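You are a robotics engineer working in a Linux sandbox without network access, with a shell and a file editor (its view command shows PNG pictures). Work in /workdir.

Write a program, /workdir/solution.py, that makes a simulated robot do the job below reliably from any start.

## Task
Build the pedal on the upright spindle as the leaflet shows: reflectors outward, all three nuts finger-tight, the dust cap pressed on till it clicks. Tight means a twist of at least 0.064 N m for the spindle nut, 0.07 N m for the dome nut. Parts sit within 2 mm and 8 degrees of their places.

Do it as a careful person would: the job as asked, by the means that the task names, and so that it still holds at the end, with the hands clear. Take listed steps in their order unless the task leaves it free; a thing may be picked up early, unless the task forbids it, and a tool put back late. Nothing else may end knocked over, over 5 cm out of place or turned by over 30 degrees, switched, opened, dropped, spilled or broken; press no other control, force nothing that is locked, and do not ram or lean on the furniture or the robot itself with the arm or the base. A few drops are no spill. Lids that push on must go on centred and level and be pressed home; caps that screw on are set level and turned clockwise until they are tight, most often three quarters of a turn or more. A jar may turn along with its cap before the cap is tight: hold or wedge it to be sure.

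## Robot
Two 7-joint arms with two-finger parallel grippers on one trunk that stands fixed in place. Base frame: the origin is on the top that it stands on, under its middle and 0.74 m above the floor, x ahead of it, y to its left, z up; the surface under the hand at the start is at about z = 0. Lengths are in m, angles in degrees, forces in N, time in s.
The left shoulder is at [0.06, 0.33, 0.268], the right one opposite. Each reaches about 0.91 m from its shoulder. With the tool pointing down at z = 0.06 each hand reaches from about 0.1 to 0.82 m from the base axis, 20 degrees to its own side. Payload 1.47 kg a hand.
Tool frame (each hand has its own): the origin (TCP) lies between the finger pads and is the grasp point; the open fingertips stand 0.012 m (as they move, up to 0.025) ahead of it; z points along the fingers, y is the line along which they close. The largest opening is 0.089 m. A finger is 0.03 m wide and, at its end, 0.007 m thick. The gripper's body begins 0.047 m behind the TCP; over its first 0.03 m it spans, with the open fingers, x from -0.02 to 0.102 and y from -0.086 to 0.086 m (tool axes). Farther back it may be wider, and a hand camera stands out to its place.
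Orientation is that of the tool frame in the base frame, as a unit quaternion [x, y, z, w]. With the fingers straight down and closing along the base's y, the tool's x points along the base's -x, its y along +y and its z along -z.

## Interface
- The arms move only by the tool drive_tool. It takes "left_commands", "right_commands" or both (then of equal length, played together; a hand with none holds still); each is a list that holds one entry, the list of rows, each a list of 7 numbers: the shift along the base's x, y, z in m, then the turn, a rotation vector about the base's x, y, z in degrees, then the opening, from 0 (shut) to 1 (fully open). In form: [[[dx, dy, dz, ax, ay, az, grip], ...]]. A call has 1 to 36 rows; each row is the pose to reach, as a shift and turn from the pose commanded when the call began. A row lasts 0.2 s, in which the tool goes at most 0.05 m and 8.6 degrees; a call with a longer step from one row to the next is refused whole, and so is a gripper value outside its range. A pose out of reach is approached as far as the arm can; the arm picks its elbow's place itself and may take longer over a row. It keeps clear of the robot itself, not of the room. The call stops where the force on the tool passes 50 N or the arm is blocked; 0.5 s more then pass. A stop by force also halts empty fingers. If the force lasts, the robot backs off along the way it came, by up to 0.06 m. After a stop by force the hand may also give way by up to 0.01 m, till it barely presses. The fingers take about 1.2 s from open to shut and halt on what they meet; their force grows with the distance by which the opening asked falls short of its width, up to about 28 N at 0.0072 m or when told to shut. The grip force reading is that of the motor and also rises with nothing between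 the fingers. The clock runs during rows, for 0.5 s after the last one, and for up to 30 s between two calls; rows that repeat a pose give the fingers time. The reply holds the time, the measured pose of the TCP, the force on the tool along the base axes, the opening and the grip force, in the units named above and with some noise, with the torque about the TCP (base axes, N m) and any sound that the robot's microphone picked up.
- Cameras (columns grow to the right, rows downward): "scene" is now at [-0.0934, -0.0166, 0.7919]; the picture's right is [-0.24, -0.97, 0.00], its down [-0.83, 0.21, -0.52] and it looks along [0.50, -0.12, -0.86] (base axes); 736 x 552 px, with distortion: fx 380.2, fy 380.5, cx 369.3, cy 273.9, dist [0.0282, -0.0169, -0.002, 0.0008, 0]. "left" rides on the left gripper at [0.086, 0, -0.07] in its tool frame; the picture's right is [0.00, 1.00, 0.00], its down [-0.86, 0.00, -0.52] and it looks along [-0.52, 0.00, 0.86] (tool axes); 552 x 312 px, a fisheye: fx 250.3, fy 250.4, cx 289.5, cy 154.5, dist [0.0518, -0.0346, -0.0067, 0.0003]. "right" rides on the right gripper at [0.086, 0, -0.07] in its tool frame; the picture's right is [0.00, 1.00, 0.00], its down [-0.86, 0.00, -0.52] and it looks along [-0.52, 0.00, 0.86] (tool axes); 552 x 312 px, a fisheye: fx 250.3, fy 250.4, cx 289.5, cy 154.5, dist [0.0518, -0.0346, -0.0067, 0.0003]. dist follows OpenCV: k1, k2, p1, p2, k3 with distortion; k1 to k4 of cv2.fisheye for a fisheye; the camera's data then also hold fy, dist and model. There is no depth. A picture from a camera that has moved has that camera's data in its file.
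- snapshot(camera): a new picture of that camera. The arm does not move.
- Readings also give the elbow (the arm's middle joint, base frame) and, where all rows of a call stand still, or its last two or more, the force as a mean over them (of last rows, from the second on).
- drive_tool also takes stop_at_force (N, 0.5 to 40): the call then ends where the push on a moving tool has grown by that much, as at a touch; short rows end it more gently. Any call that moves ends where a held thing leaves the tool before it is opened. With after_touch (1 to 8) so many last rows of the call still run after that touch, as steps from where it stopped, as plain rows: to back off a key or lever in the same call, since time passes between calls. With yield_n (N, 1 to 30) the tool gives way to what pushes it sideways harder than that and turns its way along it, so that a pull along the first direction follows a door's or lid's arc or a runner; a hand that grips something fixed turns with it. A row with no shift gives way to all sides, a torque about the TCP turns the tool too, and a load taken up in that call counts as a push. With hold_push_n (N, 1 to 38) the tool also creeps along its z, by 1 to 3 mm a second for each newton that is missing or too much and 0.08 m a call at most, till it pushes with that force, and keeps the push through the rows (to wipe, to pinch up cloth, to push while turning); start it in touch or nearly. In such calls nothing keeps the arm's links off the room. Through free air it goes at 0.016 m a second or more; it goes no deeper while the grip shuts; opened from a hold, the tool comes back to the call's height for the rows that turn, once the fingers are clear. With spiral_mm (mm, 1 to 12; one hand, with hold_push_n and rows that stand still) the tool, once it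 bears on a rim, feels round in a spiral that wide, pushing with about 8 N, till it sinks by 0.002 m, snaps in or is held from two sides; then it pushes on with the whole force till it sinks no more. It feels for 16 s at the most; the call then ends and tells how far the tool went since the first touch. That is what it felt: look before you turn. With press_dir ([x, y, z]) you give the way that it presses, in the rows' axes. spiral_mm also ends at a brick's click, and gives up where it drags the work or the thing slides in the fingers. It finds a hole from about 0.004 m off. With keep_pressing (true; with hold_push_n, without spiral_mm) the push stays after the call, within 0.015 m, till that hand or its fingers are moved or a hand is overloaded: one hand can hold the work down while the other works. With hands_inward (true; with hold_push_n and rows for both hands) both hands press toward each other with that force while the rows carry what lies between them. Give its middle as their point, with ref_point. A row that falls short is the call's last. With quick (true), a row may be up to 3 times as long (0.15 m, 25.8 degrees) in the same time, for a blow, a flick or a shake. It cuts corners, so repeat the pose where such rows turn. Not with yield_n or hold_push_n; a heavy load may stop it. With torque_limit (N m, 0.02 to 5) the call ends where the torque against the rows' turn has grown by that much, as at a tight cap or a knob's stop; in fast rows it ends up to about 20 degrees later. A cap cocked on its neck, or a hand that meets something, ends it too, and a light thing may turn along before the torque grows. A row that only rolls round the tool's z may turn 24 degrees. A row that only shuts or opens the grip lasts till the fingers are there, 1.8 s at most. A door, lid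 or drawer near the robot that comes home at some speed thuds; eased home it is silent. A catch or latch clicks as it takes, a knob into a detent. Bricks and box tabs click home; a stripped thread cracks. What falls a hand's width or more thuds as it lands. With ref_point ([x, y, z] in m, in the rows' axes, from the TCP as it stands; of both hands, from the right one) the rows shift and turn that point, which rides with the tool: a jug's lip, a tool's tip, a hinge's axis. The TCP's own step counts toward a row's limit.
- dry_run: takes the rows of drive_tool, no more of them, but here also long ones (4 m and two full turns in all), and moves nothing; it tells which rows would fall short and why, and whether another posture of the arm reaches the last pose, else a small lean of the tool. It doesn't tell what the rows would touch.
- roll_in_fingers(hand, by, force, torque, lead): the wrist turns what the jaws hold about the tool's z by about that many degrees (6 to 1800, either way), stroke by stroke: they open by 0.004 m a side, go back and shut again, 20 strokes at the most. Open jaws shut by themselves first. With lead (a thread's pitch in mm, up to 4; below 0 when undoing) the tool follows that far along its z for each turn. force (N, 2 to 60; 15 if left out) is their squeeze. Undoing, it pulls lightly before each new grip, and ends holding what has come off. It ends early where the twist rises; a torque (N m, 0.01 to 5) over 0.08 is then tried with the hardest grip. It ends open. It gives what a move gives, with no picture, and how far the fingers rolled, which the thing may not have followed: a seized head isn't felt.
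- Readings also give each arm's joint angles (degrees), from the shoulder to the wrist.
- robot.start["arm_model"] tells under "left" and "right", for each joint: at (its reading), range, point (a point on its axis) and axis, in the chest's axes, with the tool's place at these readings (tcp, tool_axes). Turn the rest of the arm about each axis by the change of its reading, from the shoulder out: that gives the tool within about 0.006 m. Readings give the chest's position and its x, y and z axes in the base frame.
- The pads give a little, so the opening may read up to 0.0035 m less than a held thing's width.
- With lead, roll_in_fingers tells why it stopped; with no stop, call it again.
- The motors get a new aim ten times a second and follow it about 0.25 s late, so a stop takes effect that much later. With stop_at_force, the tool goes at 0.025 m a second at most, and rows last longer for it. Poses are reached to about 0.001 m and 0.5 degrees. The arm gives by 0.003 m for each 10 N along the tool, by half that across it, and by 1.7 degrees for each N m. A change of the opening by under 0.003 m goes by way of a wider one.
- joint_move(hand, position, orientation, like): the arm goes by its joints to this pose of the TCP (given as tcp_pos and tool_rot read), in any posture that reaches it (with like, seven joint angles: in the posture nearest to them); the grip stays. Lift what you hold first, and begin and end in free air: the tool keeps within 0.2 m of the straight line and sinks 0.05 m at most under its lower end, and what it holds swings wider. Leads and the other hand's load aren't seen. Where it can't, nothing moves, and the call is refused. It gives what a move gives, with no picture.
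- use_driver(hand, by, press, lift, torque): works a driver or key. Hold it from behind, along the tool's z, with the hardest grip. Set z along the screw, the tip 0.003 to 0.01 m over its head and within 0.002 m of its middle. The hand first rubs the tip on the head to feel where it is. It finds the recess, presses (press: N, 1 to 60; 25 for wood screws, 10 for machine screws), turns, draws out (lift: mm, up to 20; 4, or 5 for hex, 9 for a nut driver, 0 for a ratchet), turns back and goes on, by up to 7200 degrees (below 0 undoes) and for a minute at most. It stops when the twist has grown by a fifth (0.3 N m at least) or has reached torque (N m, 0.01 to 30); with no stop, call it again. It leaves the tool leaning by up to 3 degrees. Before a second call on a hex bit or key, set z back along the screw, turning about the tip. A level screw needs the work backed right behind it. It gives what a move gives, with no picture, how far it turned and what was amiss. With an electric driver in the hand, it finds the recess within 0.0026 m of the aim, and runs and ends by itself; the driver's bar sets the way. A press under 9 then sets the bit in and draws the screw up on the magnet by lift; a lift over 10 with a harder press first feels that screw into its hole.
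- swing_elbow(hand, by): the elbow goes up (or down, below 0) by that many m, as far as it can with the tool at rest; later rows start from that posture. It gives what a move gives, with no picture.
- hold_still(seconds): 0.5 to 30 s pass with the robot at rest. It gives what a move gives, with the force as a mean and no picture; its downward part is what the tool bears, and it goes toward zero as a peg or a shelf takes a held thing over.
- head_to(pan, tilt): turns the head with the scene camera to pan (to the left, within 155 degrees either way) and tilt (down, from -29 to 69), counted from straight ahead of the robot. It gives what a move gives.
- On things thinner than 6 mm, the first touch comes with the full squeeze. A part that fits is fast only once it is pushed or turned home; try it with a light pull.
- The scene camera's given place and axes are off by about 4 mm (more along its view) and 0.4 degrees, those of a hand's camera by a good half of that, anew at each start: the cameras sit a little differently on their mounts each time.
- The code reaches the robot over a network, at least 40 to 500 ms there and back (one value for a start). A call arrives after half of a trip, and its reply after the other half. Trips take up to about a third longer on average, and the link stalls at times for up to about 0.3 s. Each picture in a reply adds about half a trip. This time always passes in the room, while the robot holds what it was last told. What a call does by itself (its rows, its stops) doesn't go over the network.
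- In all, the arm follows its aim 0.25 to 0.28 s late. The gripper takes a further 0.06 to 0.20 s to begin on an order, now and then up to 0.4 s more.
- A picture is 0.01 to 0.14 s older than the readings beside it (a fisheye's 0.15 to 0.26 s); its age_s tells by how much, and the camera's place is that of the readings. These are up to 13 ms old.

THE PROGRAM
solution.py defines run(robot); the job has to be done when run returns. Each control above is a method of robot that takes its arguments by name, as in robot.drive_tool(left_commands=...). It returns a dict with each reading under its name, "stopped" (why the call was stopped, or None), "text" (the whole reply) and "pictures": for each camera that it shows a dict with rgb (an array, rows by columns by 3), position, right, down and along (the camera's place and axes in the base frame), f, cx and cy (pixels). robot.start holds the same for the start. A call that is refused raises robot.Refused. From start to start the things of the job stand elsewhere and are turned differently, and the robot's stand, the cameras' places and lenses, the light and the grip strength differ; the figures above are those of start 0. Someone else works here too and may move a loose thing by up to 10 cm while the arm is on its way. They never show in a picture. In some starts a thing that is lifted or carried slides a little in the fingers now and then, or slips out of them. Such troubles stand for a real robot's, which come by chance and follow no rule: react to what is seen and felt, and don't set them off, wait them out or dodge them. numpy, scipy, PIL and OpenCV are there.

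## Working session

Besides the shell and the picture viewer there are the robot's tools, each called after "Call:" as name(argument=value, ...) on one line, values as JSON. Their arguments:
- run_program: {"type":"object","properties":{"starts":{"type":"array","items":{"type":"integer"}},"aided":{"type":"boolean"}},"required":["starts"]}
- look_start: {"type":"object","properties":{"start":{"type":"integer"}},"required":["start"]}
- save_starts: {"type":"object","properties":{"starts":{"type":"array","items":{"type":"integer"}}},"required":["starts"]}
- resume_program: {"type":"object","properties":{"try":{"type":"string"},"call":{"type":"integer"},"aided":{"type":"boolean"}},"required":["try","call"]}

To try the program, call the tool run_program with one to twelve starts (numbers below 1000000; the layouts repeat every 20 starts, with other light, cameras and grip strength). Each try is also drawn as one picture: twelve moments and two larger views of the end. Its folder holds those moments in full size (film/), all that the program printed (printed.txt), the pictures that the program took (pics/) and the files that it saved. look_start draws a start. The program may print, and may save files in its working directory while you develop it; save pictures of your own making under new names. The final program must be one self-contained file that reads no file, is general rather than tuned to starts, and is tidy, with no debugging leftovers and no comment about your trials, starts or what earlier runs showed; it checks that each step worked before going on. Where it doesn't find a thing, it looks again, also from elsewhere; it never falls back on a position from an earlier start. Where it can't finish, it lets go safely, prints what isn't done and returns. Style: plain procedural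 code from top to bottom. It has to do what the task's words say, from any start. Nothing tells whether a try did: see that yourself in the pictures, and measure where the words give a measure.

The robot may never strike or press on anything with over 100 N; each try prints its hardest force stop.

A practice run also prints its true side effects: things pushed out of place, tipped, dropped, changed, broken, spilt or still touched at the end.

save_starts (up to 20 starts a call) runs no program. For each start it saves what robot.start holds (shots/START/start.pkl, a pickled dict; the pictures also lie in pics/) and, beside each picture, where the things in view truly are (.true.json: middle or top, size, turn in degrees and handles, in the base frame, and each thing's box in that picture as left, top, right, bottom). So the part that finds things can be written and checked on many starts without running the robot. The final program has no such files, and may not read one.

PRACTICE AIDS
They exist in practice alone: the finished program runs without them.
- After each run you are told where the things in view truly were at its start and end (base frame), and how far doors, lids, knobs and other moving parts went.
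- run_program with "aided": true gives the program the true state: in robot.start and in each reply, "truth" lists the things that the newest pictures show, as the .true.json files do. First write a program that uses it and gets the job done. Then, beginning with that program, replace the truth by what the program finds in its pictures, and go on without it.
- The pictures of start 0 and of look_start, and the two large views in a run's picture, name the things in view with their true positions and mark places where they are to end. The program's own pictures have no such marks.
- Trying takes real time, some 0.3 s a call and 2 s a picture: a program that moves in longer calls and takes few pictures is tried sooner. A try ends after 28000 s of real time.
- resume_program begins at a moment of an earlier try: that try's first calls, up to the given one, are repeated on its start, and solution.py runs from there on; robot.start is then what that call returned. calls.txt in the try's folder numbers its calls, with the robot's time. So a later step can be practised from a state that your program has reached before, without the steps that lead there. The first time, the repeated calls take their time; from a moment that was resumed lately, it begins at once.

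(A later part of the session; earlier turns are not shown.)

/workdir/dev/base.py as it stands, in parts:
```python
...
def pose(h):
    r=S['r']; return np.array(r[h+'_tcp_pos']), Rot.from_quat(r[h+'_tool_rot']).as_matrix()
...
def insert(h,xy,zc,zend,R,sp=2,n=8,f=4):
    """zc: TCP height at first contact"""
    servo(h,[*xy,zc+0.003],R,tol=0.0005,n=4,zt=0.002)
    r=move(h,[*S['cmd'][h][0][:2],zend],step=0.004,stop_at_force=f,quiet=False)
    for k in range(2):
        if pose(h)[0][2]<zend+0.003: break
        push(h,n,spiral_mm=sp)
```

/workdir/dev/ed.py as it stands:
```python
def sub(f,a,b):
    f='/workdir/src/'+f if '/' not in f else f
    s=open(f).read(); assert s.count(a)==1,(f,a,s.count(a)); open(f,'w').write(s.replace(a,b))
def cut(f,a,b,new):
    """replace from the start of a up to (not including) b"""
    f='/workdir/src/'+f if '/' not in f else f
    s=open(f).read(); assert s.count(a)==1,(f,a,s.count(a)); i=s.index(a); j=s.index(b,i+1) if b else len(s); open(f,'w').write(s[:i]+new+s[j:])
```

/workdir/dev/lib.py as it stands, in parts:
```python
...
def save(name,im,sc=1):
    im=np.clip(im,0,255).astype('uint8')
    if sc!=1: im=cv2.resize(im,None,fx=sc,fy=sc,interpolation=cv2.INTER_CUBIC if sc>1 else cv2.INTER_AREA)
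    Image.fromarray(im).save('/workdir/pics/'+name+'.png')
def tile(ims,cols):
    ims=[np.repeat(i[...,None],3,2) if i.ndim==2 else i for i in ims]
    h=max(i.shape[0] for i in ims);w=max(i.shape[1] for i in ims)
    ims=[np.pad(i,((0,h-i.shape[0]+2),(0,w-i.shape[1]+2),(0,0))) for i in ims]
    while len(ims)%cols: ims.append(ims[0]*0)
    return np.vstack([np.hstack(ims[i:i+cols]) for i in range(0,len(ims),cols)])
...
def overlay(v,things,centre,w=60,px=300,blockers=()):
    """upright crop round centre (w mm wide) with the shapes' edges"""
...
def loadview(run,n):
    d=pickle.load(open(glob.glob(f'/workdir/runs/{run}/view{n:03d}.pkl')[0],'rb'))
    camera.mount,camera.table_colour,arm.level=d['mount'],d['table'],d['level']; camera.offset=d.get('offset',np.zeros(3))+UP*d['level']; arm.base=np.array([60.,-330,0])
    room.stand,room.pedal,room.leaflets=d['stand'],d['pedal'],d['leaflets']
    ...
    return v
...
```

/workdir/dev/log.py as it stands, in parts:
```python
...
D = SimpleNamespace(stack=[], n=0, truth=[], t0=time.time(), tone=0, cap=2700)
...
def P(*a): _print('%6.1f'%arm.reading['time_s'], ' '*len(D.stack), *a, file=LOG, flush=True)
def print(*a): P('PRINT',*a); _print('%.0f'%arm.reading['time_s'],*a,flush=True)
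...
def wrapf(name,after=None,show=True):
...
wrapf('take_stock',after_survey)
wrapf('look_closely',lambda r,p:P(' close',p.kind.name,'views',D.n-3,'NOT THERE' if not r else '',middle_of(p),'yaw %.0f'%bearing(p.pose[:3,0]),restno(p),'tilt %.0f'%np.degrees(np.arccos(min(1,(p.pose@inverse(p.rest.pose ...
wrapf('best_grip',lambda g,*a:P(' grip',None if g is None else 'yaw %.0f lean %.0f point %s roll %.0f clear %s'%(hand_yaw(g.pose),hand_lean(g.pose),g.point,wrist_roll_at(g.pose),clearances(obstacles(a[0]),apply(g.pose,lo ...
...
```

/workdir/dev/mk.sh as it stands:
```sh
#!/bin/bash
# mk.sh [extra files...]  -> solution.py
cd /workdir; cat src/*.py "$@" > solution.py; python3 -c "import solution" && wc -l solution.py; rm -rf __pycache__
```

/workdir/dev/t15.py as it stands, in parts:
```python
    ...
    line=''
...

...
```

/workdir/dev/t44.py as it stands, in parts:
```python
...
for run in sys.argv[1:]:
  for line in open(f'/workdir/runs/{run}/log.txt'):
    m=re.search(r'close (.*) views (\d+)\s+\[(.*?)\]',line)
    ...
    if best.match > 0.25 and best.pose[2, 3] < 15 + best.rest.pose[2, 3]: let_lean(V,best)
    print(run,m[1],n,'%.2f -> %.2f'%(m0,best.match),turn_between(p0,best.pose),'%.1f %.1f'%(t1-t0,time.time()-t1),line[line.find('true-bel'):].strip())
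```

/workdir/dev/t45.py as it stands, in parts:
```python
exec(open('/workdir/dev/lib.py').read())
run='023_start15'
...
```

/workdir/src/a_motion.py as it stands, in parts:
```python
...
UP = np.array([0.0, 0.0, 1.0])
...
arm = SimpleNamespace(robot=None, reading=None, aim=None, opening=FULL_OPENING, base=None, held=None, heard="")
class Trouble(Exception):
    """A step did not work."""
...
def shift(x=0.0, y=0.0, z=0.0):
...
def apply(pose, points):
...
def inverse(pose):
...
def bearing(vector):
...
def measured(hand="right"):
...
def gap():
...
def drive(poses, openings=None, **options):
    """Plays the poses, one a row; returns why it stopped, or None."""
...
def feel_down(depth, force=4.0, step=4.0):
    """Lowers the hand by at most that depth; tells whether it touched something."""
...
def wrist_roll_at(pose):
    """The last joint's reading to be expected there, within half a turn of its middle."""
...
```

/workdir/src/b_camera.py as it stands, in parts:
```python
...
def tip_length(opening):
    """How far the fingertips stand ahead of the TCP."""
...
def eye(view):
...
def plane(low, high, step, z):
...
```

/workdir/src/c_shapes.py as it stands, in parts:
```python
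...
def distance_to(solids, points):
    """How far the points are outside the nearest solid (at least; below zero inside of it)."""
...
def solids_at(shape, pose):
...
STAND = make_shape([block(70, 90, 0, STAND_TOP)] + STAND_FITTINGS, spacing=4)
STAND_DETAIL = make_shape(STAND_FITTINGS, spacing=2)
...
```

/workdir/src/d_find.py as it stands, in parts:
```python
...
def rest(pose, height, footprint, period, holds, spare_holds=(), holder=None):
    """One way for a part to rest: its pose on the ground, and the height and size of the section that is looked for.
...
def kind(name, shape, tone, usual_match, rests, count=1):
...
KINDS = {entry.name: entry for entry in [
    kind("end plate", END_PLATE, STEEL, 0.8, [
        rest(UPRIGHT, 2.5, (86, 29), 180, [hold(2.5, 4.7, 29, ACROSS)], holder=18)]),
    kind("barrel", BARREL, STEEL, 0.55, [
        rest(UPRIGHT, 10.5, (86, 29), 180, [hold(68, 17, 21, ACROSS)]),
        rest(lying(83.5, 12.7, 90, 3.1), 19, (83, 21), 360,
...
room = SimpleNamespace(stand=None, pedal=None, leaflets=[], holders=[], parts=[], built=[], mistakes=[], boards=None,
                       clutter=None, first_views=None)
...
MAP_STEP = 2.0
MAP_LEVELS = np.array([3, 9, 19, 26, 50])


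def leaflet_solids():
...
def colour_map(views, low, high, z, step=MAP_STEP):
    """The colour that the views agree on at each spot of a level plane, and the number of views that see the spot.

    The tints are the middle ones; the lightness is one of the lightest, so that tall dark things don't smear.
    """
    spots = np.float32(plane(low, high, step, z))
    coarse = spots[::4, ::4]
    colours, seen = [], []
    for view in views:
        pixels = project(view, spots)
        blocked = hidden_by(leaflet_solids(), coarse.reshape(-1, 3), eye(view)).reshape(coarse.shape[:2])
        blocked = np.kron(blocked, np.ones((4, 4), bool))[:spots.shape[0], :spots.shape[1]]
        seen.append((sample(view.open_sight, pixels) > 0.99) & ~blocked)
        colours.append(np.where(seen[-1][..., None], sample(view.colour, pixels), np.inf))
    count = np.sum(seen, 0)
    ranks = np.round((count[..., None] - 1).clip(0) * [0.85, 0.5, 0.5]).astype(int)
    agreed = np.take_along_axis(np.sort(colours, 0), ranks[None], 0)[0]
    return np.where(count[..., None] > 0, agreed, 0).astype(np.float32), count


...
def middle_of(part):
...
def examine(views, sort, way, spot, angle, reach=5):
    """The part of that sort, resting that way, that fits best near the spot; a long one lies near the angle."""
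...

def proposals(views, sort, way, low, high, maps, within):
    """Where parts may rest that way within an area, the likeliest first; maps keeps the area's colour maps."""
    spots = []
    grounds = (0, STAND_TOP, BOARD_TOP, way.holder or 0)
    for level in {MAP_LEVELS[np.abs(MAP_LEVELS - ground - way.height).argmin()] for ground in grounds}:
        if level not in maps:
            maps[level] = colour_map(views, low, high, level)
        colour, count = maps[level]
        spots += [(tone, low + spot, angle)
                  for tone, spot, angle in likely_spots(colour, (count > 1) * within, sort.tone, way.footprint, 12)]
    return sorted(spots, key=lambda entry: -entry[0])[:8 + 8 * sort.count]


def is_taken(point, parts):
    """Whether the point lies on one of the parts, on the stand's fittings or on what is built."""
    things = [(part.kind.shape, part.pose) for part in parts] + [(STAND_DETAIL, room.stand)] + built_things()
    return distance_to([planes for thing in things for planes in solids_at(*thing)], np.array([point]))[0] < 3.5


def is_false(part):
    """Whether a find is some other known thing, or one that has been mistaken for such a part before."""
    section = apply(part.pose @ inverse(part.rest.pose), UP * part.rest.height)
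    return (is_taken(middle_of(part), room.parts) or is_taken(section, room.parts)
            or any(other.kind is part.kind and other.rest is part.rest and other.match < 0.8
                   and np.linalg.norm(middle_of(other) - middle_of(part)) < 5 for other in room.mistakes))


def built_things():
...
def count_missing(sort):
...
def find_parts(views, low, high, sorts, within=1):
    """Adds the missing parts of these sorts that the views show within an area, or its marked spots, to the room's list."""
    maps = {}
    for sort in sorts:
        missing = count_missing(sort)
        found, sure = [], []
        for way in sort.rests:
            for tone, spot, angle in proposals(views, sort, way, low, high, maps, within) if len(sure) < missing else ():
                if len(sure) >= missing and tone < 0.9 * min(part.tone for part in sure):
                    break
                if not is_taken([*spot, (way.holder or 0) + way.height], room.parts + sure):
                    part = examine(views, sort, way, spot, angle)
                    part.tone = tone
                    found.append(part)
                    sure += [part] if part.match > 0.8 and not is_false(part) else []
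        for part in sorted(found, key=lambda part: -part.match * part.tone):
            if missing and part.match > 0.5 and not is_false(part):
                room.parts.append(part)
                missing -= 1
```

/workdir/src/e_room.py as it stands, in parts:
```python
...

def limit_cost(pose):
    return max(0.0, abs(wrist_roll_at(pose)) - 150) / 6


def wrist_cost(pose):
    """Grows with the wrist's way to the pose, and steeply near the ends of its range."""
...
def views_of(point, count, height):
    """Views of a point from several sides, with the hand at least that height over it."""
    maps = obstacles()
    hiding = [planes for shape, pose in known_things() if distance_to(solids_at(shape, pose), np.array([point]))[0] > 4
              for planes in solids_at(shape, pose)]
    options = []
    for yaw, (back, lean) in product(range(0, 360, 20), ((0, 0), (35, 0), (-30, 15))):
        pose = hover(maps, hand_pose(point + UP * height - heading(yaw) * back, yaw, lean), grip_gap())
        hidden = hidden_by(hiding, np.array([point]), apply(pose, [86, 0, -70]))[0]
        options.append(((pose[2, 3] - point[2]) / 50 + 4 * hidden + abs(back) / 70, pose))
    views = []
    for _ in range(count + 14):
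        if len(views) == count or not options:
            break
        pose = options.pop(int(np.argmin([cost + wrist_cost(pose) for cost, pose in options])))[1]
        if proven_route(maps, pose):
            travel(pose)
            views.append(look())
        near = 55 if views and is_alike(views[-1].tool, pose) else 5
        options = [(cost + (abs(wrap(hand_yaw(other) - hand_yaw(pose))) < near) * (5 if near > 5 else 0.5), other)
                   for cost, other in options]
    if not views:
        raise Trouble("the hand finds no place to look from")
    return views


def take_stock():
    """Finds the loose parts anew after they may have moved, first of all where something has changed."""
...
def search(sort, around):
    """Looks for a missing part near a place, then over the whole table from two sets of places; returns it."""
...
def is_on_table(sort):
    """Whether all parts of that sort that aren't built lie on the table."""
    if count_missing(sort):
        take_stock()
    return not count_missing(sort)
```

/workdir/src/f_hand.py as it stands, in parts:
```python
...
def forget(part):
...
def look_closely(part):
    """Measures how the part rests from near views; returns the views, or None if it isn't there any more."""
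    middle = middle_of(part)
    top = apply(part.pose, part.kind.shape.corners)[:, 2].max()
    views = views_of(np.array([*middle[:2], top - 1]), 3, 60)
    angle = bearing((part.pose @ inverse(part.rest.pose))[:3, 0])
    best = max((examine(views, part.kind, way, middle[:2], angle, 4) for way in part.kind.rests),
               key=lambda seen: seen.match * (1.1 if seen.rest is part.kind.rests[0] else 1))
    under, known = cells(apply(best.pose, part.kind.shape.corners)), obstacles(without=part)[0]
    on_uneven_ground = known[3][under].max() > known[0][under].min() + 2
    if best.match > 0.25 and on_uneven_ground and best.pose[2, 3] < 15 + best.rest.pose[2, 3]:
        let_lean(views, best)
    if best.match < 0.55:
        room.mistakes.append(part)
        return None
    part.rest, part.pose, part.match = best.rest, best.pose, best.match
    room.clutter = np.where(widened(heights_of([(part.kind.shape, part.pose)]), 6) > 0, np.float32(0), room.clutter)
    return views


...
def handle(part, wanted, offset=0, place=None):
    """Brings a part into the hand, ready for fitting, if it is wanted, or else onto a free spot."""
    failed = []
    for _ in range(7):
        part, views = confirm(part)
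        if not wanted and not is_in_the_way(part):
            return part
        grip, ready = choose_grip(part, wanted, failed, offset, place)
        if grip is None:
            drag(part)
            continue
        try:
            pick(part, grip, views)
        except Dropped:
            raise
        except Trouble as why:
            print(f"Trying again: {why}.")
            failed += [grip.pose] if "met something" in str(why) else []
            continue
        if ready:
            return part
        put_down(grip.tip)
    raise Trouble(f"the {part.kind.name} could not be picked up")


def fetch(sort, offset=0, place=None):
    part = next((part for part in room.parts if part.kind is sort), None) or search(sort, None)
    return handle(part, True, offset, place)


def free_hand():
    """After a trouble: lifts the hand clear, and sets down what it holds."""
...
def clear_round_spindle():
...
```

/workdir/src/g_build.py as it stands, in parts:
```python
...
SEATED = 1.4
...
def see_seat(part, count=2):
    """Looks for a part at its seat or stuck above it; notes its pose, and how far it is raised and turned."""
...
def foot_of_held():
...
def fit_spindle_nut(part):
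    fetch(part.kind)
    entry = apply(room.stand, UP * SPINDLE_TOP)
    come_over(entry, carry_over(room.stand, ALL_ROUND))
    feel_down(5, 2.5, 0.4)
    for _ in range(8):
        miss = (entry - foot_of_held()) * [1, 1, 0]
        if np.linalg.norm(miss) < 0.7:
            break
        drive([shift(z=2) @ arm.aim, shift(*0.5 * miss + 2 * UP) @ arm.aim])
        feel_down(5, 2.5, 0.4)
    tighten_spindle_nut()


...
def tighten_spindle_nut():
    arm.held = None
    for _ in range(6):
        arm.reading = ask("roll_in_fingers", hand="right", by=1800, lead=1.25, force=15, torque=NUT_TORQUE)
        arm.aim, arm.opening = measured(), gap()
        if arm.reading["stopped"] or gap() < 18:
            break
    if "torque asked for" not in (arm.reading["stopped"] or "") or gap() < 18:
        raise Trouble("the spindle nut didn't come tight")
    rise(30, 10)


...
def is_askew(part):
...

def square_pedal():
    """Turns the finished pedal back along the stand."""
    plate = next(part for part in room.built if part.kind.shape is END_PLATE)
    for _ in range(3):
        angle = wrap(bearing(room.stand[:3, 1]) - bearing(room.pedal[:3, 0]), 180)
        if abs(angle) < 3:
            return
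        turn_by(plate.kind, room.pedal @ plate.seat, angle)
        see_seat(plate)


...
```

```bash
cd /workdir; export OMP_NUM_THREADS=1 OPENBLAS_NUM_THREADS=1; python3 - <<'EOF'
import sys; sys.path.insert(0,'dev')
from ed import *
sub('e_room.py','''def limit_cost(pose):
    return max(0.0, abs(wrist_roll_at(pose)) - 150) / 6
''','''def limit_cost(pose):
    """Grows near the ends of the wrist's range, and where the arm would have to fold up against its own base."""
    from_base = np.hypot(*(apply(pose, [-22, 0, -150]) - arm.base)[:2])
    return max(0.0, abs(wrist_roll_at(pose)) - 150) / 6 + max(0.0, 180 - 0.18 * pose[2, 3] - from_base) / 3
''')
sub('e_room.py','((0, 0), (35, 0), (-30, 15))','((0, 0), (35, 0), (-30, 15), (40, -15))')
sub('e_room.py','''    if count_missing(sort):
        take_stock()
    return not''','''    if count_missing(sort):
        take_stock()
        for part in [part for part in room.parts if part.kind is sort and part.match < SURE]:
            if not look_closely(part):
                forget(part)
    return not''')
sub('d_find.py','''MAP_LEVELS = np.array([3, 9, 19, 26, 50])
''','''MAP_LEVELS = np.array([3, 9, 19, 26, 50])
SURE = 0.8
''')
sub('d_find.py','''            maps[level] = colour_map(views, low, high, level)
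        colour, count = maps[level]
''','''            maps[level] = colour_map(views, low, high, level)
            maps[level][0][stand_rims(low, high)] = 0
        colour, count = maps[level]
''')
sub('d_find.py','''def proposals(''','''def stand_rims(low, high):
    """Marks the spots of an area on the stand's bolts and along its edges, whose colour is like that of steel."""
    spots = plane(low, high, MAP_STEP, 0)
    near = np.linalg.norm(spots - room.stand[:3, 3], axis=-1) < 70
    local = apply(inverse(room.stand), spots[near])
    near[near] = (np.abs(distance_to(STAND.solids, local + 3 * UP)) < 2) | (distance_to(STAND_DETAIL.solids, local + 8 * UP) < 2)
    return near


def proposals(''')
sub('d_find.py','''    """Whether the point lies on one of the parts, on the stand's fittings or on what is built."""
    things = [(part.kind.shape, part.pose) for part in parts] + [(STAND_DETAIL, room.stand)] + built_things()
    return distance_to([planes for thing in things for planes in solids_at(*thing)], np.array([point]))[0] < 3.5
''','''    """Whether the point lies on one of the parts, on a leaflet, on the stand's fittings or on what is built."""
    things = [(part.kind.shape, part.pose) for part in parts] + [(STAND_DETAIL, room.stand)] + built_things()
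    solids = [planes for thing in things for planes in solids_at(*thing)] + leaflet_solids()
    return distance_to(solids, np.array([point]))[0] < 3.5
''')
sub('d_find.py','''    return (is_taken(middle_of(part), room.parts) or is_taken(section, room.parts)
            or any(other.kind is part.kind and other.rest is part.rest and other.match < 0.8
''','''    inside_holder = middle_of(part)[2] < 18 and any(np.linalg.norm((pose[:3, 3] - section)[:2]) < 6 for _, pose, _ in room.holders)
    return (inside_holder or is_taken(middle_of(part), room.parts) or is_taken(section, room.parts)
            or any(other.kind is part.kind and other.rest is part.rest and other.match < SURE
''')
sub('d_find.py','if part.match > 0.8 and not','if part.match > SURE and not')
sub('d_find.py','way.footprint, 12)]','way.footprint, 20)]')
sub('d_find.py','[:8 + 8 * sort.count]','[:12 + 12 * sort.count]')
sub('g_build.py','''        feel_down(5, 2.5, 0.4)
    tighten_spindle_nut()
''','''        feel_down(5, 2.5, 0.4)
    too_high = measured()[2, 3] - tip_length(gap()) - foot_of_held()[2] - 1
    if too_high > 1:
        arm.held = None
        drive([arm.aim] + [shift(z=-too_high) @ arm.aim] * 3, [gap() + 4] * 3 + [0])
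    tighten_spindle_nut()
''')
cut('g_build.py','''    for _ in range(6):
        try:
            if not room.built:''','''def square_pedal''','''    for _ in range(7):
        trouble = None
        try:
            if not room.built:
                clear_round_spindle()
            action(part)
        except Trouble as why:
            print(f"Trying again: {why}.")
            trouble = why
            free_hand()
            if action is fit_it and not isinstance(why, Missing) and is_on_table(part.kind):
                continue
        mended += not trouble and action is mend
        if not see_seat(part) and not see_seat(part, 4) and (trouble or is_on_table(part.kind)):
            if isinstance(trouble, Missing):
                raise trouble
            action = fit_it
        elif not trouble and (mended > 1 or part.raised < SEATED + 0.6 * mended and not is_askew(part)):
            room.built.append(part)
            return
        else:
            action = mend
    raise Trouble(f"the {name} could not be fitted")


''')
EOF
python3 dev/t45.py | sed 's/np.float64//g;s/np.float32//g'; (python3 dev/t15.py 0 1 2 3 4 5 6 7 8 9 > /tmp/a.txt 2>&1 &  python3 dev/t15.py 10 11 12 13 14 15 16 17 18 19 > /tmp/b.txt 2>&1; wait); cat /tmp/a.txt /tmp/b.txt
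```

```text
[((1.0), (502.0), (-60.0)), ((0.91), (374.0), (-28.0)), ((0.89), (320.0), (-54.0)), ((0.84), (376.0), (-54.0)), ((0.79), (208.0), (-402.0)), ((0.74), (376.0), (-124.0)), ((0.74), (160.0), (-402.0)), ((0.74), (336.0), (-36.0)), ((0.7), (-30.0), (86.0)), ((0.69), (496.0), (-60.0)), ((0.68), (208.0), (-510.0)), ((0.66), (180.0), (-400.0)), ((0.65), (190.0), (-400.0)), ((0.64), (210.0), (-472.0)), ((0.64), (366.0), (-36.0)), ((0.64), (322.0), (-126.0)), ((0.63), (156.0), (-468.0)), ((0.62), (532.0), (-254.0)), ((0.62), (320.0), (-36.0)), ((0.61), (154.0), (-414.0)), ((0.6), (158.0), (-510.0)), ((0.6), (528.0), (-238.0)), ((0.59), (532.0), (-232.0)), ((0.59), (548.0), (64.0)), ((0.59), (532.0), (-244.0)), ((0.59), (532.0), (-192.0)), ((0.57), (156.0), (-478.0)), ((0.57), (532.0), (-222.0)), ((0.57), (532.0), (-264.0)), ((0.57), (528.0), (-228.0)), ((0.56), (468.0), (218.0)), ((0.56), (356.0), (-410.0)), ((0.56), (532.0), (-208.0)), ((0.56), (356.0), (-634.0)), ((0.55), (540.0), (94.0)), ((0.55), (356.0), (-510.0))]
[374.18 -29.63   6.54] 1.036050485146282 26.40611201642532
[374.15 -29.89   6.54] 1.0287726065143943 24.245710691514972
[((1.0), (502.0), (-60.0)), ((0.91), (374.0), (-28.0)), ((0.89), (320.0), (-54.0)), ((0.84), (376.0), (-54.0)), ((0.79), (208.0), (-402.0)), ((0.74), (376.0), (-124.0)), ((0.74), (160.0), (-402.0)), ((0.74), (336.0), (-36.0)), ((0.7), (-30.0), (86.0)), ((0.69), (496.0), (-60.0)), ((0.68), (208.0), (-510.0)), ((0.66), (180.0), (-400.0)), ((0.65), (190.0), (-400.0)), ((0.64), (210.0), (-472.0)), ((0.64), (366.0), (-36.0)), ((0.64), (322.0), (-126.0)), ((0.63), (156.0), (-468.0)), ((0.62), (532.0), (-254.0)), ((0.62), (320.0), (-36.0)), ((0.61), (154.0), (-414.0)), ((0.6), (158.0), (-510.0)), ((0.6), (528.0), (-238.0)), ((0.59), (532.0),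 (-232.0)), ((0.59), (548.0), (64.0)), ((0.59), (532.0), (-244.0)), ((0.59), (532.0), (-192.0)), ((0.57), (156.0), (-478.0)), ((0.57), (532.0), (-222.0)), ((0.57), (532.0), (-264.0)), ((0.57), (528.0), (-228.0)), ((0.56), (468.0), (218.0)), ((0.56), (356.0), (-410.0)), ((0.56), (532.0), (-208.0)), ((0.56), (356.0), (-634.0)), ((0.55), (540.0), (94.0)), ((0.55), (356.0), (-510.0))]
[371.64 -27.74   5.5 ] 0.9909499788227333 89.9526607946087
[371.64 -27.74   5.5 ] 0.9892143549457673 90.05803129480843
0 13  end 1.1 bar 1.1 tre 1.0 tre 1.0 dus 1.1 ref 1.1 ref 0.9 sma 1.1 lar 0.9 was 1.0 spi 1.0 y-29 dom 1.0 dom 0.6 y17 39 0
1 13  end 1.0 bar 1.2 tre 1.0 tre 1.1 dus 1.0 ref 1.0 ref 1.0 sma 1.1 lar 1.1 was 1.0 spi 1.0 y-29 dom 1.1 y-6 dom 0.9 24 0
2 13  end 1.0 bar 1.0 tre 1.2 tre 0.9 dus 1.0 ref 1.0 ref 0.9 sma 1.1 lar 1.1 was 1.0 spi 1.0 y-29 dom 0.9 dom 0.9 24 0
3 13  end 1.1 bar 0.8 tre 1.1 tre 1.1 dus 1.0 ref 1.1 ref 1.0 sma 1.1 lar 1.0 was 1.1 spi 1.0 y28 dom 0.9 dom 0.8 L 33 0
4 13  end 1.0 bar 1.0 tre 1.0 tre 1.0 dus 1.1 ref 0.9 ref 0.9 sma 1.2 lar 1.0 was 1.0 spi 1.0 y-29 dom 0.7 dom 0.7 L 33 0
5 13  end 1.1 bar 1.1 tre 1.2 tre 1.0 dus 1.0 ref 1.0 ref 1.0 sma 1.1 lar 1.0 was 1.0 spi 1.0 y29 dom 0.9 dom 0.6 27 0
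6 13  end 1.1 bar 1.2 tre 1.2 L tre 1.0 dus 1.1 ref 1.1 ref 1.0 sma 1.0 lar 1.0 was 1.0 spi 1.1 y29 dom 0.9 dom 0.9 L 25 0
7 13  end 1.1 bar 1.1 tre 1.1 tre 1.1 L dus 1.1 ref 1.1 ref 1.0 sma 1.0 lar 1.1 was 1.0 spi 1.1 y29 dom 1.0 dom 0.8 L 27 0
8 13  end 1.1 bar 1.1 tre 1.0 tre 1.0 L dus 1.0 ref 1.1 ref 1.1 sma 1.1 lar 0.9 was 1.0 spi 1.0 y28 dom 1.1 dom 1.0 28 0
9 13  end 1.0 bar 1.1 tre 1.1 tre 1.0 dus 1.0 ref 1.0 ref 1.1 sma 0.9 lar 1.0 was 1.1 spi 1.0 y26 dom 1.3 dom 1.2 20 0
10 13  end 1.1 bar 1.1 tre 1.1 tre 0.9 dus 1.1 ref 1.0 ref 1.0 sma 0.7 d12 lar 1.0 was 1.1 spi 1.0 y29 dom 0.9 dom 0.9 L 27 0
11 13  end 1.0 bar 1.2 tre 1.3 L tre 1.1 dus 1.1 ref 1.0 ref 1.0 sma 1.1 lar 1.0 was 1.1 spi 1.0 y-29 dom 1.1 dom 0.7 L 51 0
12 13  end 1.1 bar 1.1 tre 1.2 tre 1.1 dus 1.1 ref 1.0 ref 1.1 sma 1.1 lar 1.1 was 1.1 spi 1.0 y29 dom 0.9 dom 0.8 d3 L 33 0
13 13  end 1.1 bar 0.9 y-5 tre 1.1 tre 1.1 dus 1.1 ref 1.0 ref 1.0 sma 1.1 lar 1.0 was 1.0 spi 1.0 y29 dom 1.4 y-6 dom 0.8 20 0
14 13  end 1.1 bar 1.1 tre 1.1 tre 1.0 dus 1.0 ref 1.0 ref 1.0 sma 1.1 lar 0.9 was 0.9 spi 1.0 y-29 dom 1.0 y13 dom 1.0 y-5 18 0
15 13  end 1.0 bar 1.1 tre 1.1 tre 1.0 dus 1.1 ref 1.0 ref 0.9 sma 1.0 lar 1.0 was 0.9 spi 1.0 y29 dom 0.9 y23 dom 0.7 L 28 0
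16 13  end 1.0 bar 1.0 tre 1.0 tre 1.0 dus 1.1 ref 0.9 ref 0.9 sma 1.0 lar 0.9 was 0.9 spi 1.0 y29 dom 1.1 dom 0.6 y8 27 0
17 13  end 1.1 bar 1.1 tre 1.2 tre 1.1 dus 1.1 ref 1.1 ref 1.2 sma 1.0 lar 1.2 was 1.0 spi 1.0 y29 dom 1.1 dom 1.0 16 0
18 13  end 1.1 bar 1.1 tre 1.1 tre 1.0 dus 1.1 ref 1.1 ref 1.0 sma 1.1 lar 1.1 was 1.0 spi 1.0 y29 dom 1.0 dom 0.9 y-8 16 0
19 13  end 1.0 bar 1.1 tre 1.0 tre 1.0 dus 1.1 ref 1.1 ref 1.2 sma 1.0 lar 1.0 was 1.1 spi 1.0 y-29 dom 1.5 dom 0.8 18 0
```

```bash
cd /workdir; export OMP_NUM_THREADS=1 OPENBLAS_NUM_THREADS=1; cat > dev/t46.py <<'EOF'
exec(open('/workdir/dev/lib.py').read())
import re
for run in sys.argv[1:]:
  for line in open(f'/workdir/runs/{run}/log.txt'):
    m=re.search(r'close (dome nut) views (\d+)\s+\[(.*?)\]',line)
    if not m: continue
    n=int(m[2]); xy=list(map(float,m[3].split()))[:2]
    V=[loadview(run,k) for k in (n,n+1,n+2)]; k=KINDS[m[1]]
    print(run,n,xy,['%.2f'%examine(V,k,way,np.array(xy),0,4).match for way in k.rests],line[line.find('true-bel'):].strip())
EOF
python3 dev/t46.py 021_start0 021_start1 023_start2 023_start16 023_start15; python3 dev/sum.py 023_start16 023_start2 2>&1 | cut -c1-220; cut -c1-200 runs/023_start16/log.txt | sed -n 3,32p
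```

```text
021_start0 126 [361.8, -358.9] ['1.08', '0.71'] true-bel [ 0.2 -0.1  0.5] yaw 98.0 tilt 0
021_start0 140 [501.2, -139.3] ['0.83', '0.72'] true-bel [-0.2  0.3  0.5] yaw -40.0 tilt 0
021_start1 126 [485.7, -165.0] ['0.96', '0.71'] true-bel [-0.7  0.   0.5] yaw 5.0 tilt 0
021_start1 137 [220.0, -47.2] ['1.06', '0.76'] true-bel [ 0.  -0.8  0.5] yaw -4.0 tilt 0
021_start1 179 [174.6, -352.8] ['0.80', '0.86'] true-bel [ 0.4 -0.2  1.5] yaw -26.0 tilt 0
021_start1 190 [223.2, -41.5] ['0.97', '0.73'] true-bel [-0.2 -0.5  0.5] yaw 53.0 tilt 0
023_start2 21 [304.3, -263.6] ['0.97', '0.68'] true-bel [-0.3  0.6  0.5] yaw 100.0 tilt 0
023_start2 27 [479.8, -471.5] ['0.90', '0.84'] true-bel [0.2 0.5 0.5] yaw -4.0 tilt 0
023_start16 146 [419.5, -88.9] ['0.99', '0.71'] true-bel [-0.5 -0.1  0.5] yaw -58.0 tilt 0
023_start16 160 [428.9, -299.5] ['1.37', '0.84'] true-bel [ 0.1 -0.5  0.5] yaw 113.0 tilt 0
023_start15 131 [501.8, -58.8] ['1.26', '0.86'] true-bel [ 0.2 -0.2  0.5] yaw 104.0 tilt 0
023_start15 160 [554.0, -416.8] ['0.41', '0.58'] true-bel [-180.   388.8   -9.5] yaw -4.0 tilt 90
023_start15 172 [543.2, -408.5] ['0.56', '0.65'] true-bel [-169.2  380.5    0.5] yaw -4.0 tilt 90
023_start15 175 [542.9, -408.0] ['0.53', '0.73'] true-bel [-168.9  380.     0.5] yaw -4.0 tilt 90
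023_start15 178 [542.7, -408.6] ['0.53', '0.76'] true-bel [-168.7  380.6    0.5] yaw -4.0 tilt 90
023_start15 181 [542.8, -408.0] ['0.57', '0.75'] true-bel [-168.8  380.     0.5] yaw -4.0 tilt 90
023_start15 184 [542.6, -407.9] ['0.55', '0.62'] true-bel [-168.6  379.9    0.5] yaw -4.0 tilt 90
023_start15 187 [541.4, -407.8] ['0.00', '0.00'] true-bel [-167.4  379.8    0.5] yaw -4.0 tilt 90
== 023_start16
 put_down
175 large_bearing: in0 sl0 [lar p-0 m1.39 t2.0 r-0.4]
234 barrel: SLIDE[0.7, -0.1, 2.1][-0.0, 0.8, -0.7] in0 sl0 [bar p91 m1.12 t1.4 r-0.1]
295 small_bearing: in1 sl3 mend_small_bearing push_down [sma p91 m0.92 t1.3 r2.5] mend_small_bearing push_down [sma p91 m0.59 t1.1 r1.2]
384 washer: in0 sl0 [was p91 m1.28 t1.2 r0.6]
436 spindle_nut: [spi p91 m0.84 t1.7 r-0.0]
638 tread: in0 sl1 [tre p90 m0.85 t2.3 r-0.8 y1.3]
699 tread: put_down in1 sl2 [tre p90 m1.01 t2.1 r-0.5 y1.0]
808 reflector: [tre p90 m0.91 t2.3 r-0.6 y0.4] in6 sl0 [ref p90 m1.10 t1.6 r-0.9]
895 reflector: [tre p90 m0.97 t2.3 r-0.8 y-0.5] in3 sl0 [ref p90 m1.27 t1.3 r-0.7]
966 end_plate: [tre p91 m1.10 t1.7 r-0.7 y1.3] [tre p91 m1.06 t2.2 r-0.9 y-1.1] put_down in0 sl0 push_down [end p91 m0.80 t1.6 r-1.0]
1096 dome_nut: in1 T T push_down [dom p82 m0.00 t1.6 r-1.7]
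1326 dome_nut: in2 T T push_down [dom p75 m0.00 t1.6 r-1.7]
1562 dust_cap: in1 mend_dust_cap push_down snap [dus p75 m0.79 t1.7 r-0.2] square_pedal turn_by [end p89 m0.76 t1.3 r-1.1]
== 023_start2
 put_down
197 large_bearing: in0 sl1 [lar p-0 m1.36 t1.9 r-0.6]
260 barrel: in0 sl1 [bar p89 m1.14 t1.5 r0.2]
321 small_bearing: in0 sl6 mend_small_bearing push_down [sma p89 m0.71 t1.1 r3.3] mend_small_bearing push_down [sma p89 m0.71 t1.3 r3.4] mend_small_bearing push_down [sma p89 m0.69 t1.2 r2.9]
441 washer: in1 sl0 [was p89 m1.29 t1.4 r0.4]
499 spindle_nut: [spi p89 m0.90 t1.8 r-0.0]
692 tread: in0 sl0 [tre p89 m0.90 t2.3 r0.2 y0.3]
752 tread: !the hand finds no place to look from@752
758 tread: !the hand finds no place to look from@758
763 tread: !the hand finds no place to look from@763
768 tread: !the hand finds no place to look from@768
773 tread: !the hand finds no place to look from@773
778 tread: !the hand finds no place to look from@778
  91.4  end plate 289 -314 1.02 ; barrel 330 -116 1.01 ; tread 155 -151 1.00 ; tread 86 -72 1.03 ; dust cap 200 -100 1.06 ; reflector 331 -362 0.99 ; reflector 351 -301 0.94 ; small bearing 236 -8 1.0
  91.4  clear_round_spindle
 132.0    close barrel views 21  [ 330.4 -116.7   47.7] yaw 104  tilt 0 match 0.99 true-bel [-0.4 -0.3  0.3] yaw -76.0 tilt 0
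 132.0    grip None
 132.0    grip yaw -256 lean 45 point [12.   0.   7.9] roll 125 clear [2, 6]
 152.1      held view 25 0.53 d [-0.  -0.1  0.1] rot [-0.  -0.  -0.3] foot [ 330.  -116.3  107.4] true-bel [-0.3 -0.6 -0.1] yaw -76.0 tilt 1
 152.1    picked gap 20.9 lean [0. 0.] foot [ 330.  -116.3  107.4] true-bel [-0.3 -0.6 -0.1] yaw -76.0 tilt 1
 152.1   put_down 0.0
 156.5      held view 26 0.50 d [-0.2  0.4 -0.1] rot [-0.  -0.3 -0.1] foot [ 396.6 -204.5   21.6] true-bel [ 0.2 -0.2 -0.3] yaw -90.0 tilt 0
 161.6      >  {'stop_at_force': 2.5} row 11 force   z 66.1 side [0.3 0.4] F [1.1, -1.1, 0.1] T [0.02, -0.03, -0.01] gap 20.9 foot [ 395.9 -203.8    0.1] true-bel [ 0.  -0.9  0.2] yaw -90.0 tilt 0
 175.3    close barrel views 27  [ 396.  -204.6   41.7] yaw 90  tilt 0 match 1.21 true-bel [ 0.  -0.4  0.3] yaw -90.0 tilt 0
 175.3  fit_large_bearing
 183.6       dry: row 24, 25, 26, 27 (row 24: joint 7 at its end (1 is at the shoulder); short by 0.002 m and 26.0 degrees; another posture of the a
 189.1    close large bearing views 30  [236.2  59.1  25. ] yaw 1  tilt 0 match 1.88 true-bel [-0.2 -0.1 -0. ] yaw -90.0 tilt 0
 189.1    grip yaw -254 lean -12 point [ 0.   0.  19.4] roll 140 clear [6, 6]
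 204.7      held view 34 0.57 d [-0.2  0.2 -0.2] rot [ 0. -0. -0.] foot [235.6  59.8  49.9] true-bel [0.3 0.2 0.1] yaw -90.0 tilt 0
 204.7    picked gap 21.7 lean [-0.  0.] foot [235.6  59.8  49.9] true-bel [0.3 0.2 0.1] yaw -90.0 tilt 0
 208.7     held view 35 0.47 d [-0.1 -0.  -0.1] rot [ 0.  -0.1  0. ] foot [ 298.7 -130.   152.8] true-bel [ 0.3 -0.   0.2] yaw -123.0 tilt 0
 210.7     held view 36 0.43 d [ 0.2 -0.2  0.2] rot [-0.  0.  0.] foot [ 299.  -130.1  138.9] true-bel [0.  0.1 0.1] yaw -123.0 tilt 0
 217.1    in [ 1.   0.1 -5.9] foot [ 299.3 -129.7  125.1] true-bel [-0.3 -0.3 -0.1] yaw -123.0 tilt 0
 224.3    slid foot [ 299.3 -129.4   67.2] true-bel [-0.3 -0.6 -0.2] yaw -123.0 tilt 0
 234.8   seat view 37 large bearing THERE pedal -0.1 [0. 0.] match 1.39 tone 2.05 raised -0.4 turned -2.7 off [-0.1  0.2] true-bel [-0.2 -0.3  0.4] yaw -126.0 tilt 0
 234.8  fit_barrel
 246.6    close barrel views 39  [ 395.8 -204.7   41.7] yaw 90  tilt 0 match 1.17 true-bel [ 0.2 -0.3  0.3] yaw -90.0 tilt 0
 246.6    grip yaw -270 lean -0 point [0.  0.  7.9] roll 114 clear [6, 6]
 262.8      held view 43 0.46 d [-0.2 -0.   0.2] rot [ 0.1 -0.2 -0.2] foot [ 395.5 -204.2   20.5] true-bel [ 0.4  0.3 -0.2] yaw -90.0 tilt 0
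 262.8    picked gap 20.8 lean [ 0. -0.] foot [ 395.5 -204.2   20.5] true-bel [ 0.4  0.3 -0.2] yaw -90.0 tilt 0
 266.4     held view 44 0.28 d [ 0.7 -0.1  2.1] rot [-0.   0.8 -0.7] foot [ 298.7 -131.6  150.6] true-bel [ 0.3 -0.1  0.7] yaw -87.0 tilt 0
 268.5     held view 45 0.35 d [-0.1 -0.2  0. ] rot [ 0.2 -0.1 -1.2] foot [ 299.6 -129.7  138.9] true-bel [-0.3 -0.3  0.3] yaw -87.0 tilt 1
 275.0    in [ 0.9 -0.4 -5.3] foot [ 299.2 -130.2  125.7] true-bel [-0.1 -0.   0.5] yaw -88.0 tilt 0
```

```bash
cd /workdir; export OMP_NUM_THREADS=1 OPENBLAS_NUM_THREADS=1; cat > dev/t47.py <<'EOF'
exec(open('/workdir/dev/lib.py').read())
ims=[]
for run,n,xy in (('021_start1',179,[174.6,-352.8]),('023_start2',27,[479.8,-471.5]),('021_start0',140,[501.2,-139.3]),('023_start15',131,[501.8,-58.8])):
    V=[loadview(run,k) for k in (n,n+1,n+2)]; k=KINDS['dome nut']
    R=[examine(V,k,way,np.array(xy),0,4) for way in k.rests]
    for v in V:
        ims+=[overlay(v,[],[*xy,6],30,210)]+[overlay(v,[(k.shape,r.pose)],[*xy,6],30,210) for r in R]
    print([round(np.linalg.norm(eye(v)-[*xy,6])) for v in V])
save('t47',tile(ims,9))
EOF
python3 dev/t47.py; cut -c1-220 runs/023_start2/log.txt | awk '$1>360 && $1<445'
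```

```text
[231, 252, 282]
[164, 168, 186]
[163, 161, 160]
[163, 164, 179]
 362.2      >  {'stop_at_force': 5} row 8 force b  z 147.8 side [-0.2  0.1] F [0.2, 0.8, -0.3] T [-0.02, -0.01, 0.01] gap 15.9 foot [ 298.3 -230.2  121.2] true-bel [0.7 0.2 0.3] yaw -104.0 tilt 0
 366.2      >  {'stop_at_force': 5} row 6 force b  z 147.6 side [0.2 0.1] F [-1.3, 0.3, 0.8] T [0.04, 0.0, 0.03] gap 15.9 foot [ 298.5 -230.   121. ] true-bel [0.5 0.  0.5] yaw -104.0 tilt 0
 369.8      >  {'stop_at_force': 5} row 4 force b  z 147.7 side [0.  0.2] F [-0.8, -0.6, 0.1] T [0.01, 0.0, -0.01] gap 15.9 foot [ 298.4 -230.4  121.1] true-bel [0.6 0.4 0.4] yaw -104.0 tilt 0
 373.7      >  {'stop_at_force': 5} row 6 force b  z 147.7 side [0.  0.1] F [-0.6, -0.8, 0.2] T [0.02, -0.01, -0.01] gap 15.9 foot [ 298.4 -230.4  121.1] true-bel [0.6 0.4 0.4] yaw -104.0 tilt 0
 377.8      >  {'stop_at_force': 5} row 7 force b  z 147.6 side [-0.1 -0.2] F [-1.3, -0.5, 0.7] T [0.0, -0.01, 0.0] gap 15.9 foot [ 298.3 -230.3  121. ] true-bel [-0.3  0.3  0.5] yaw -104.0 tilt 0
 382.1      >  {'stop_at_force': 5} row 7 force b  z 146.6 side [0.2 0.9] F [0.2, -0.6, 1.2] T [-0.01, 0.01, 0.0] gap 15.9 foot [ 298.2 -230.1  120. ] true-bel [-0.2  0.1 -0.5] yaw -104.0 tilt 0
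 382.1    slid foot [ 298.2 -230.1  120. ] true-bel [-0.2  0.1 -0.5] yaw -104.0 tilt 0
 385.1   mend_small_bearing
 385.1    push_down
 392.2       >  {'stop_at_force': 4} row 17 force   z 148.6 side [0.2 0.1] F [-0.3, -0.4, 0.2] T [0.0, 0.01, 0.0] gap 9.9 
 394.9       >  {'hold_push_n': 8}   z 145.7 side [0.5 0.1] F [-2.9, -1.5, 7.6] T [0.01, 0.19, 0.0] gap 11.0 
 396.5     pushed 0.2
 403.1   seat view 55 small bearing THERE pedal 89.5 [-0.  -0.5] match 0.71 tone 1.16 raised 3.3 turned -1.0 off [-1.  -0.4] true-bel [-0.6  2.1 -3.3] yaw -101.0 tilt 0
 403.1  mend_small_bearing
 403.1   push_down
 411.3      >  {'stop_at_force': 4} row 17 force   z 146.0 side [ 0.  -0.3] F [-0.1, -0.5, 1.5] T [0.01, 0.02, 0.02] gap 9.7 
 413.9      >  {'hold_push_n': 8}   z 145.7 side [0.7 0.8] F [-4.6, -1.8, 7.4] T [-0.04, 0.15, 0.01] gap 10.9 
 415.6    pushed 0.2
 422.4   seat view 57 small bearing THERE pedal 89.7 [ 0.2 -0.5] match 0.71 tone 1.35 raised 3.4 turned 0.4 off [-0.8 -0.1] true-bel [-0.5  1.8 -3.4] yaw -101.0 tilt 0
 422.4  mend_small_bearing
 422.4   push_down
 433.1      >  {'hold_push_n': 8}   z 145.6 side [ 0.4 -0.2] F [-4.0, -1.4, 8.2] T [-0.06, 0.16, -0.03] gap 10.7 
 434.8    pushed 0.1
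 441.6   seat view 59 small bearing THERE pedal 89.4 [ 0.3 -0.5] match 0.69 tone 1.24 raised 2.9 turned 2.2 off [-1.  -0.1] true-bel [-0.6  2.1 -2.9] yaw -102.0 tilt 0
 441.6  fit_washer
```

View /workdir/pics/t47.png

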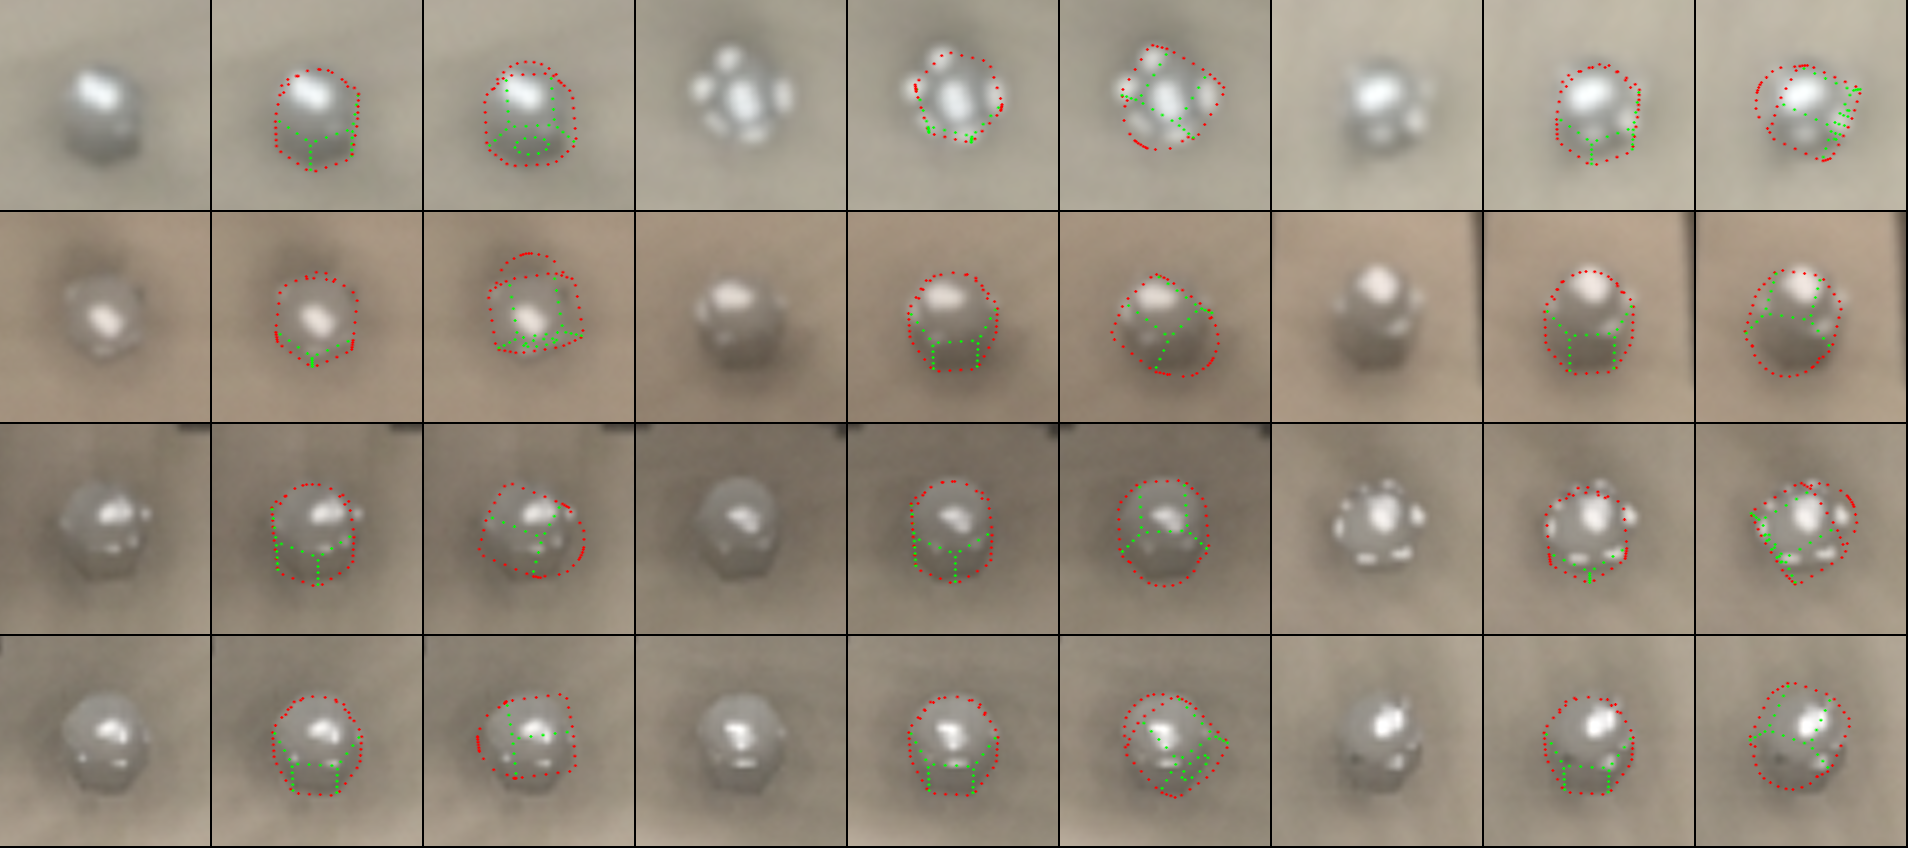

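```bash
cd /workdir; export OMP_NUM_THREADS=1 OPENBLAS_NUM_THREADS=1; python3 - <<'EOF'
import sys; sys.path.insert(0,'dev')
from ed import *
cut('f_hand.py','''    views = views_of(np.array([*middle[:2], top - 1]), 3, 60)
''','''    under, known =''','''    angle = bearing((part.pose @ inverse(part.rest.pose))[:3, 0])
    views = []
    for height in (60, 25):
        views += views_of(np.array([*middle[:2], top - 1]), 3, height)
        best, *others = sorted((examine(views, part.kind, way, middle[:2], angle, 4) for way in part.kind.rests),
                               key=lambda seen: -seen.match * (1.1 if seen.rest is part.kind.rests[0] else 1))
        if best.match < 0.4 or all(other.match < 0.8 * best.match for other in others):
            break
''')
sub('/workdir/dev/log.py','''wrapf('look_closely',lambda r,p:P(' close',p.kind.name,'views',D.n-3,''','''_drive=drive
def drive(poses,openings=None,**k):
    was=arm.opening; r=_drive(poses,openings,**k)
    if openings and openings[-1]==0 and was>0 and 'pick' in D.stack: P('  shut gap %.1f'%gap(),'z %.1f'%measured()[2,3],r or '',arm.reading['right_gripper_force'])
    return r
wrapf('look_closely',lambda r,p:P(' close',p.kind.name,'views',D.n-(len(r) if r else 3),'n',len(r or ()),''')
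EOF
dev/mk.sh dev/log.py; python3 dev/mock.py 2>&1 | tail -4
```

```text
2188 solution.py
971 The pedal is built.
973 END real 32 cpu 33
973 calls 973
```

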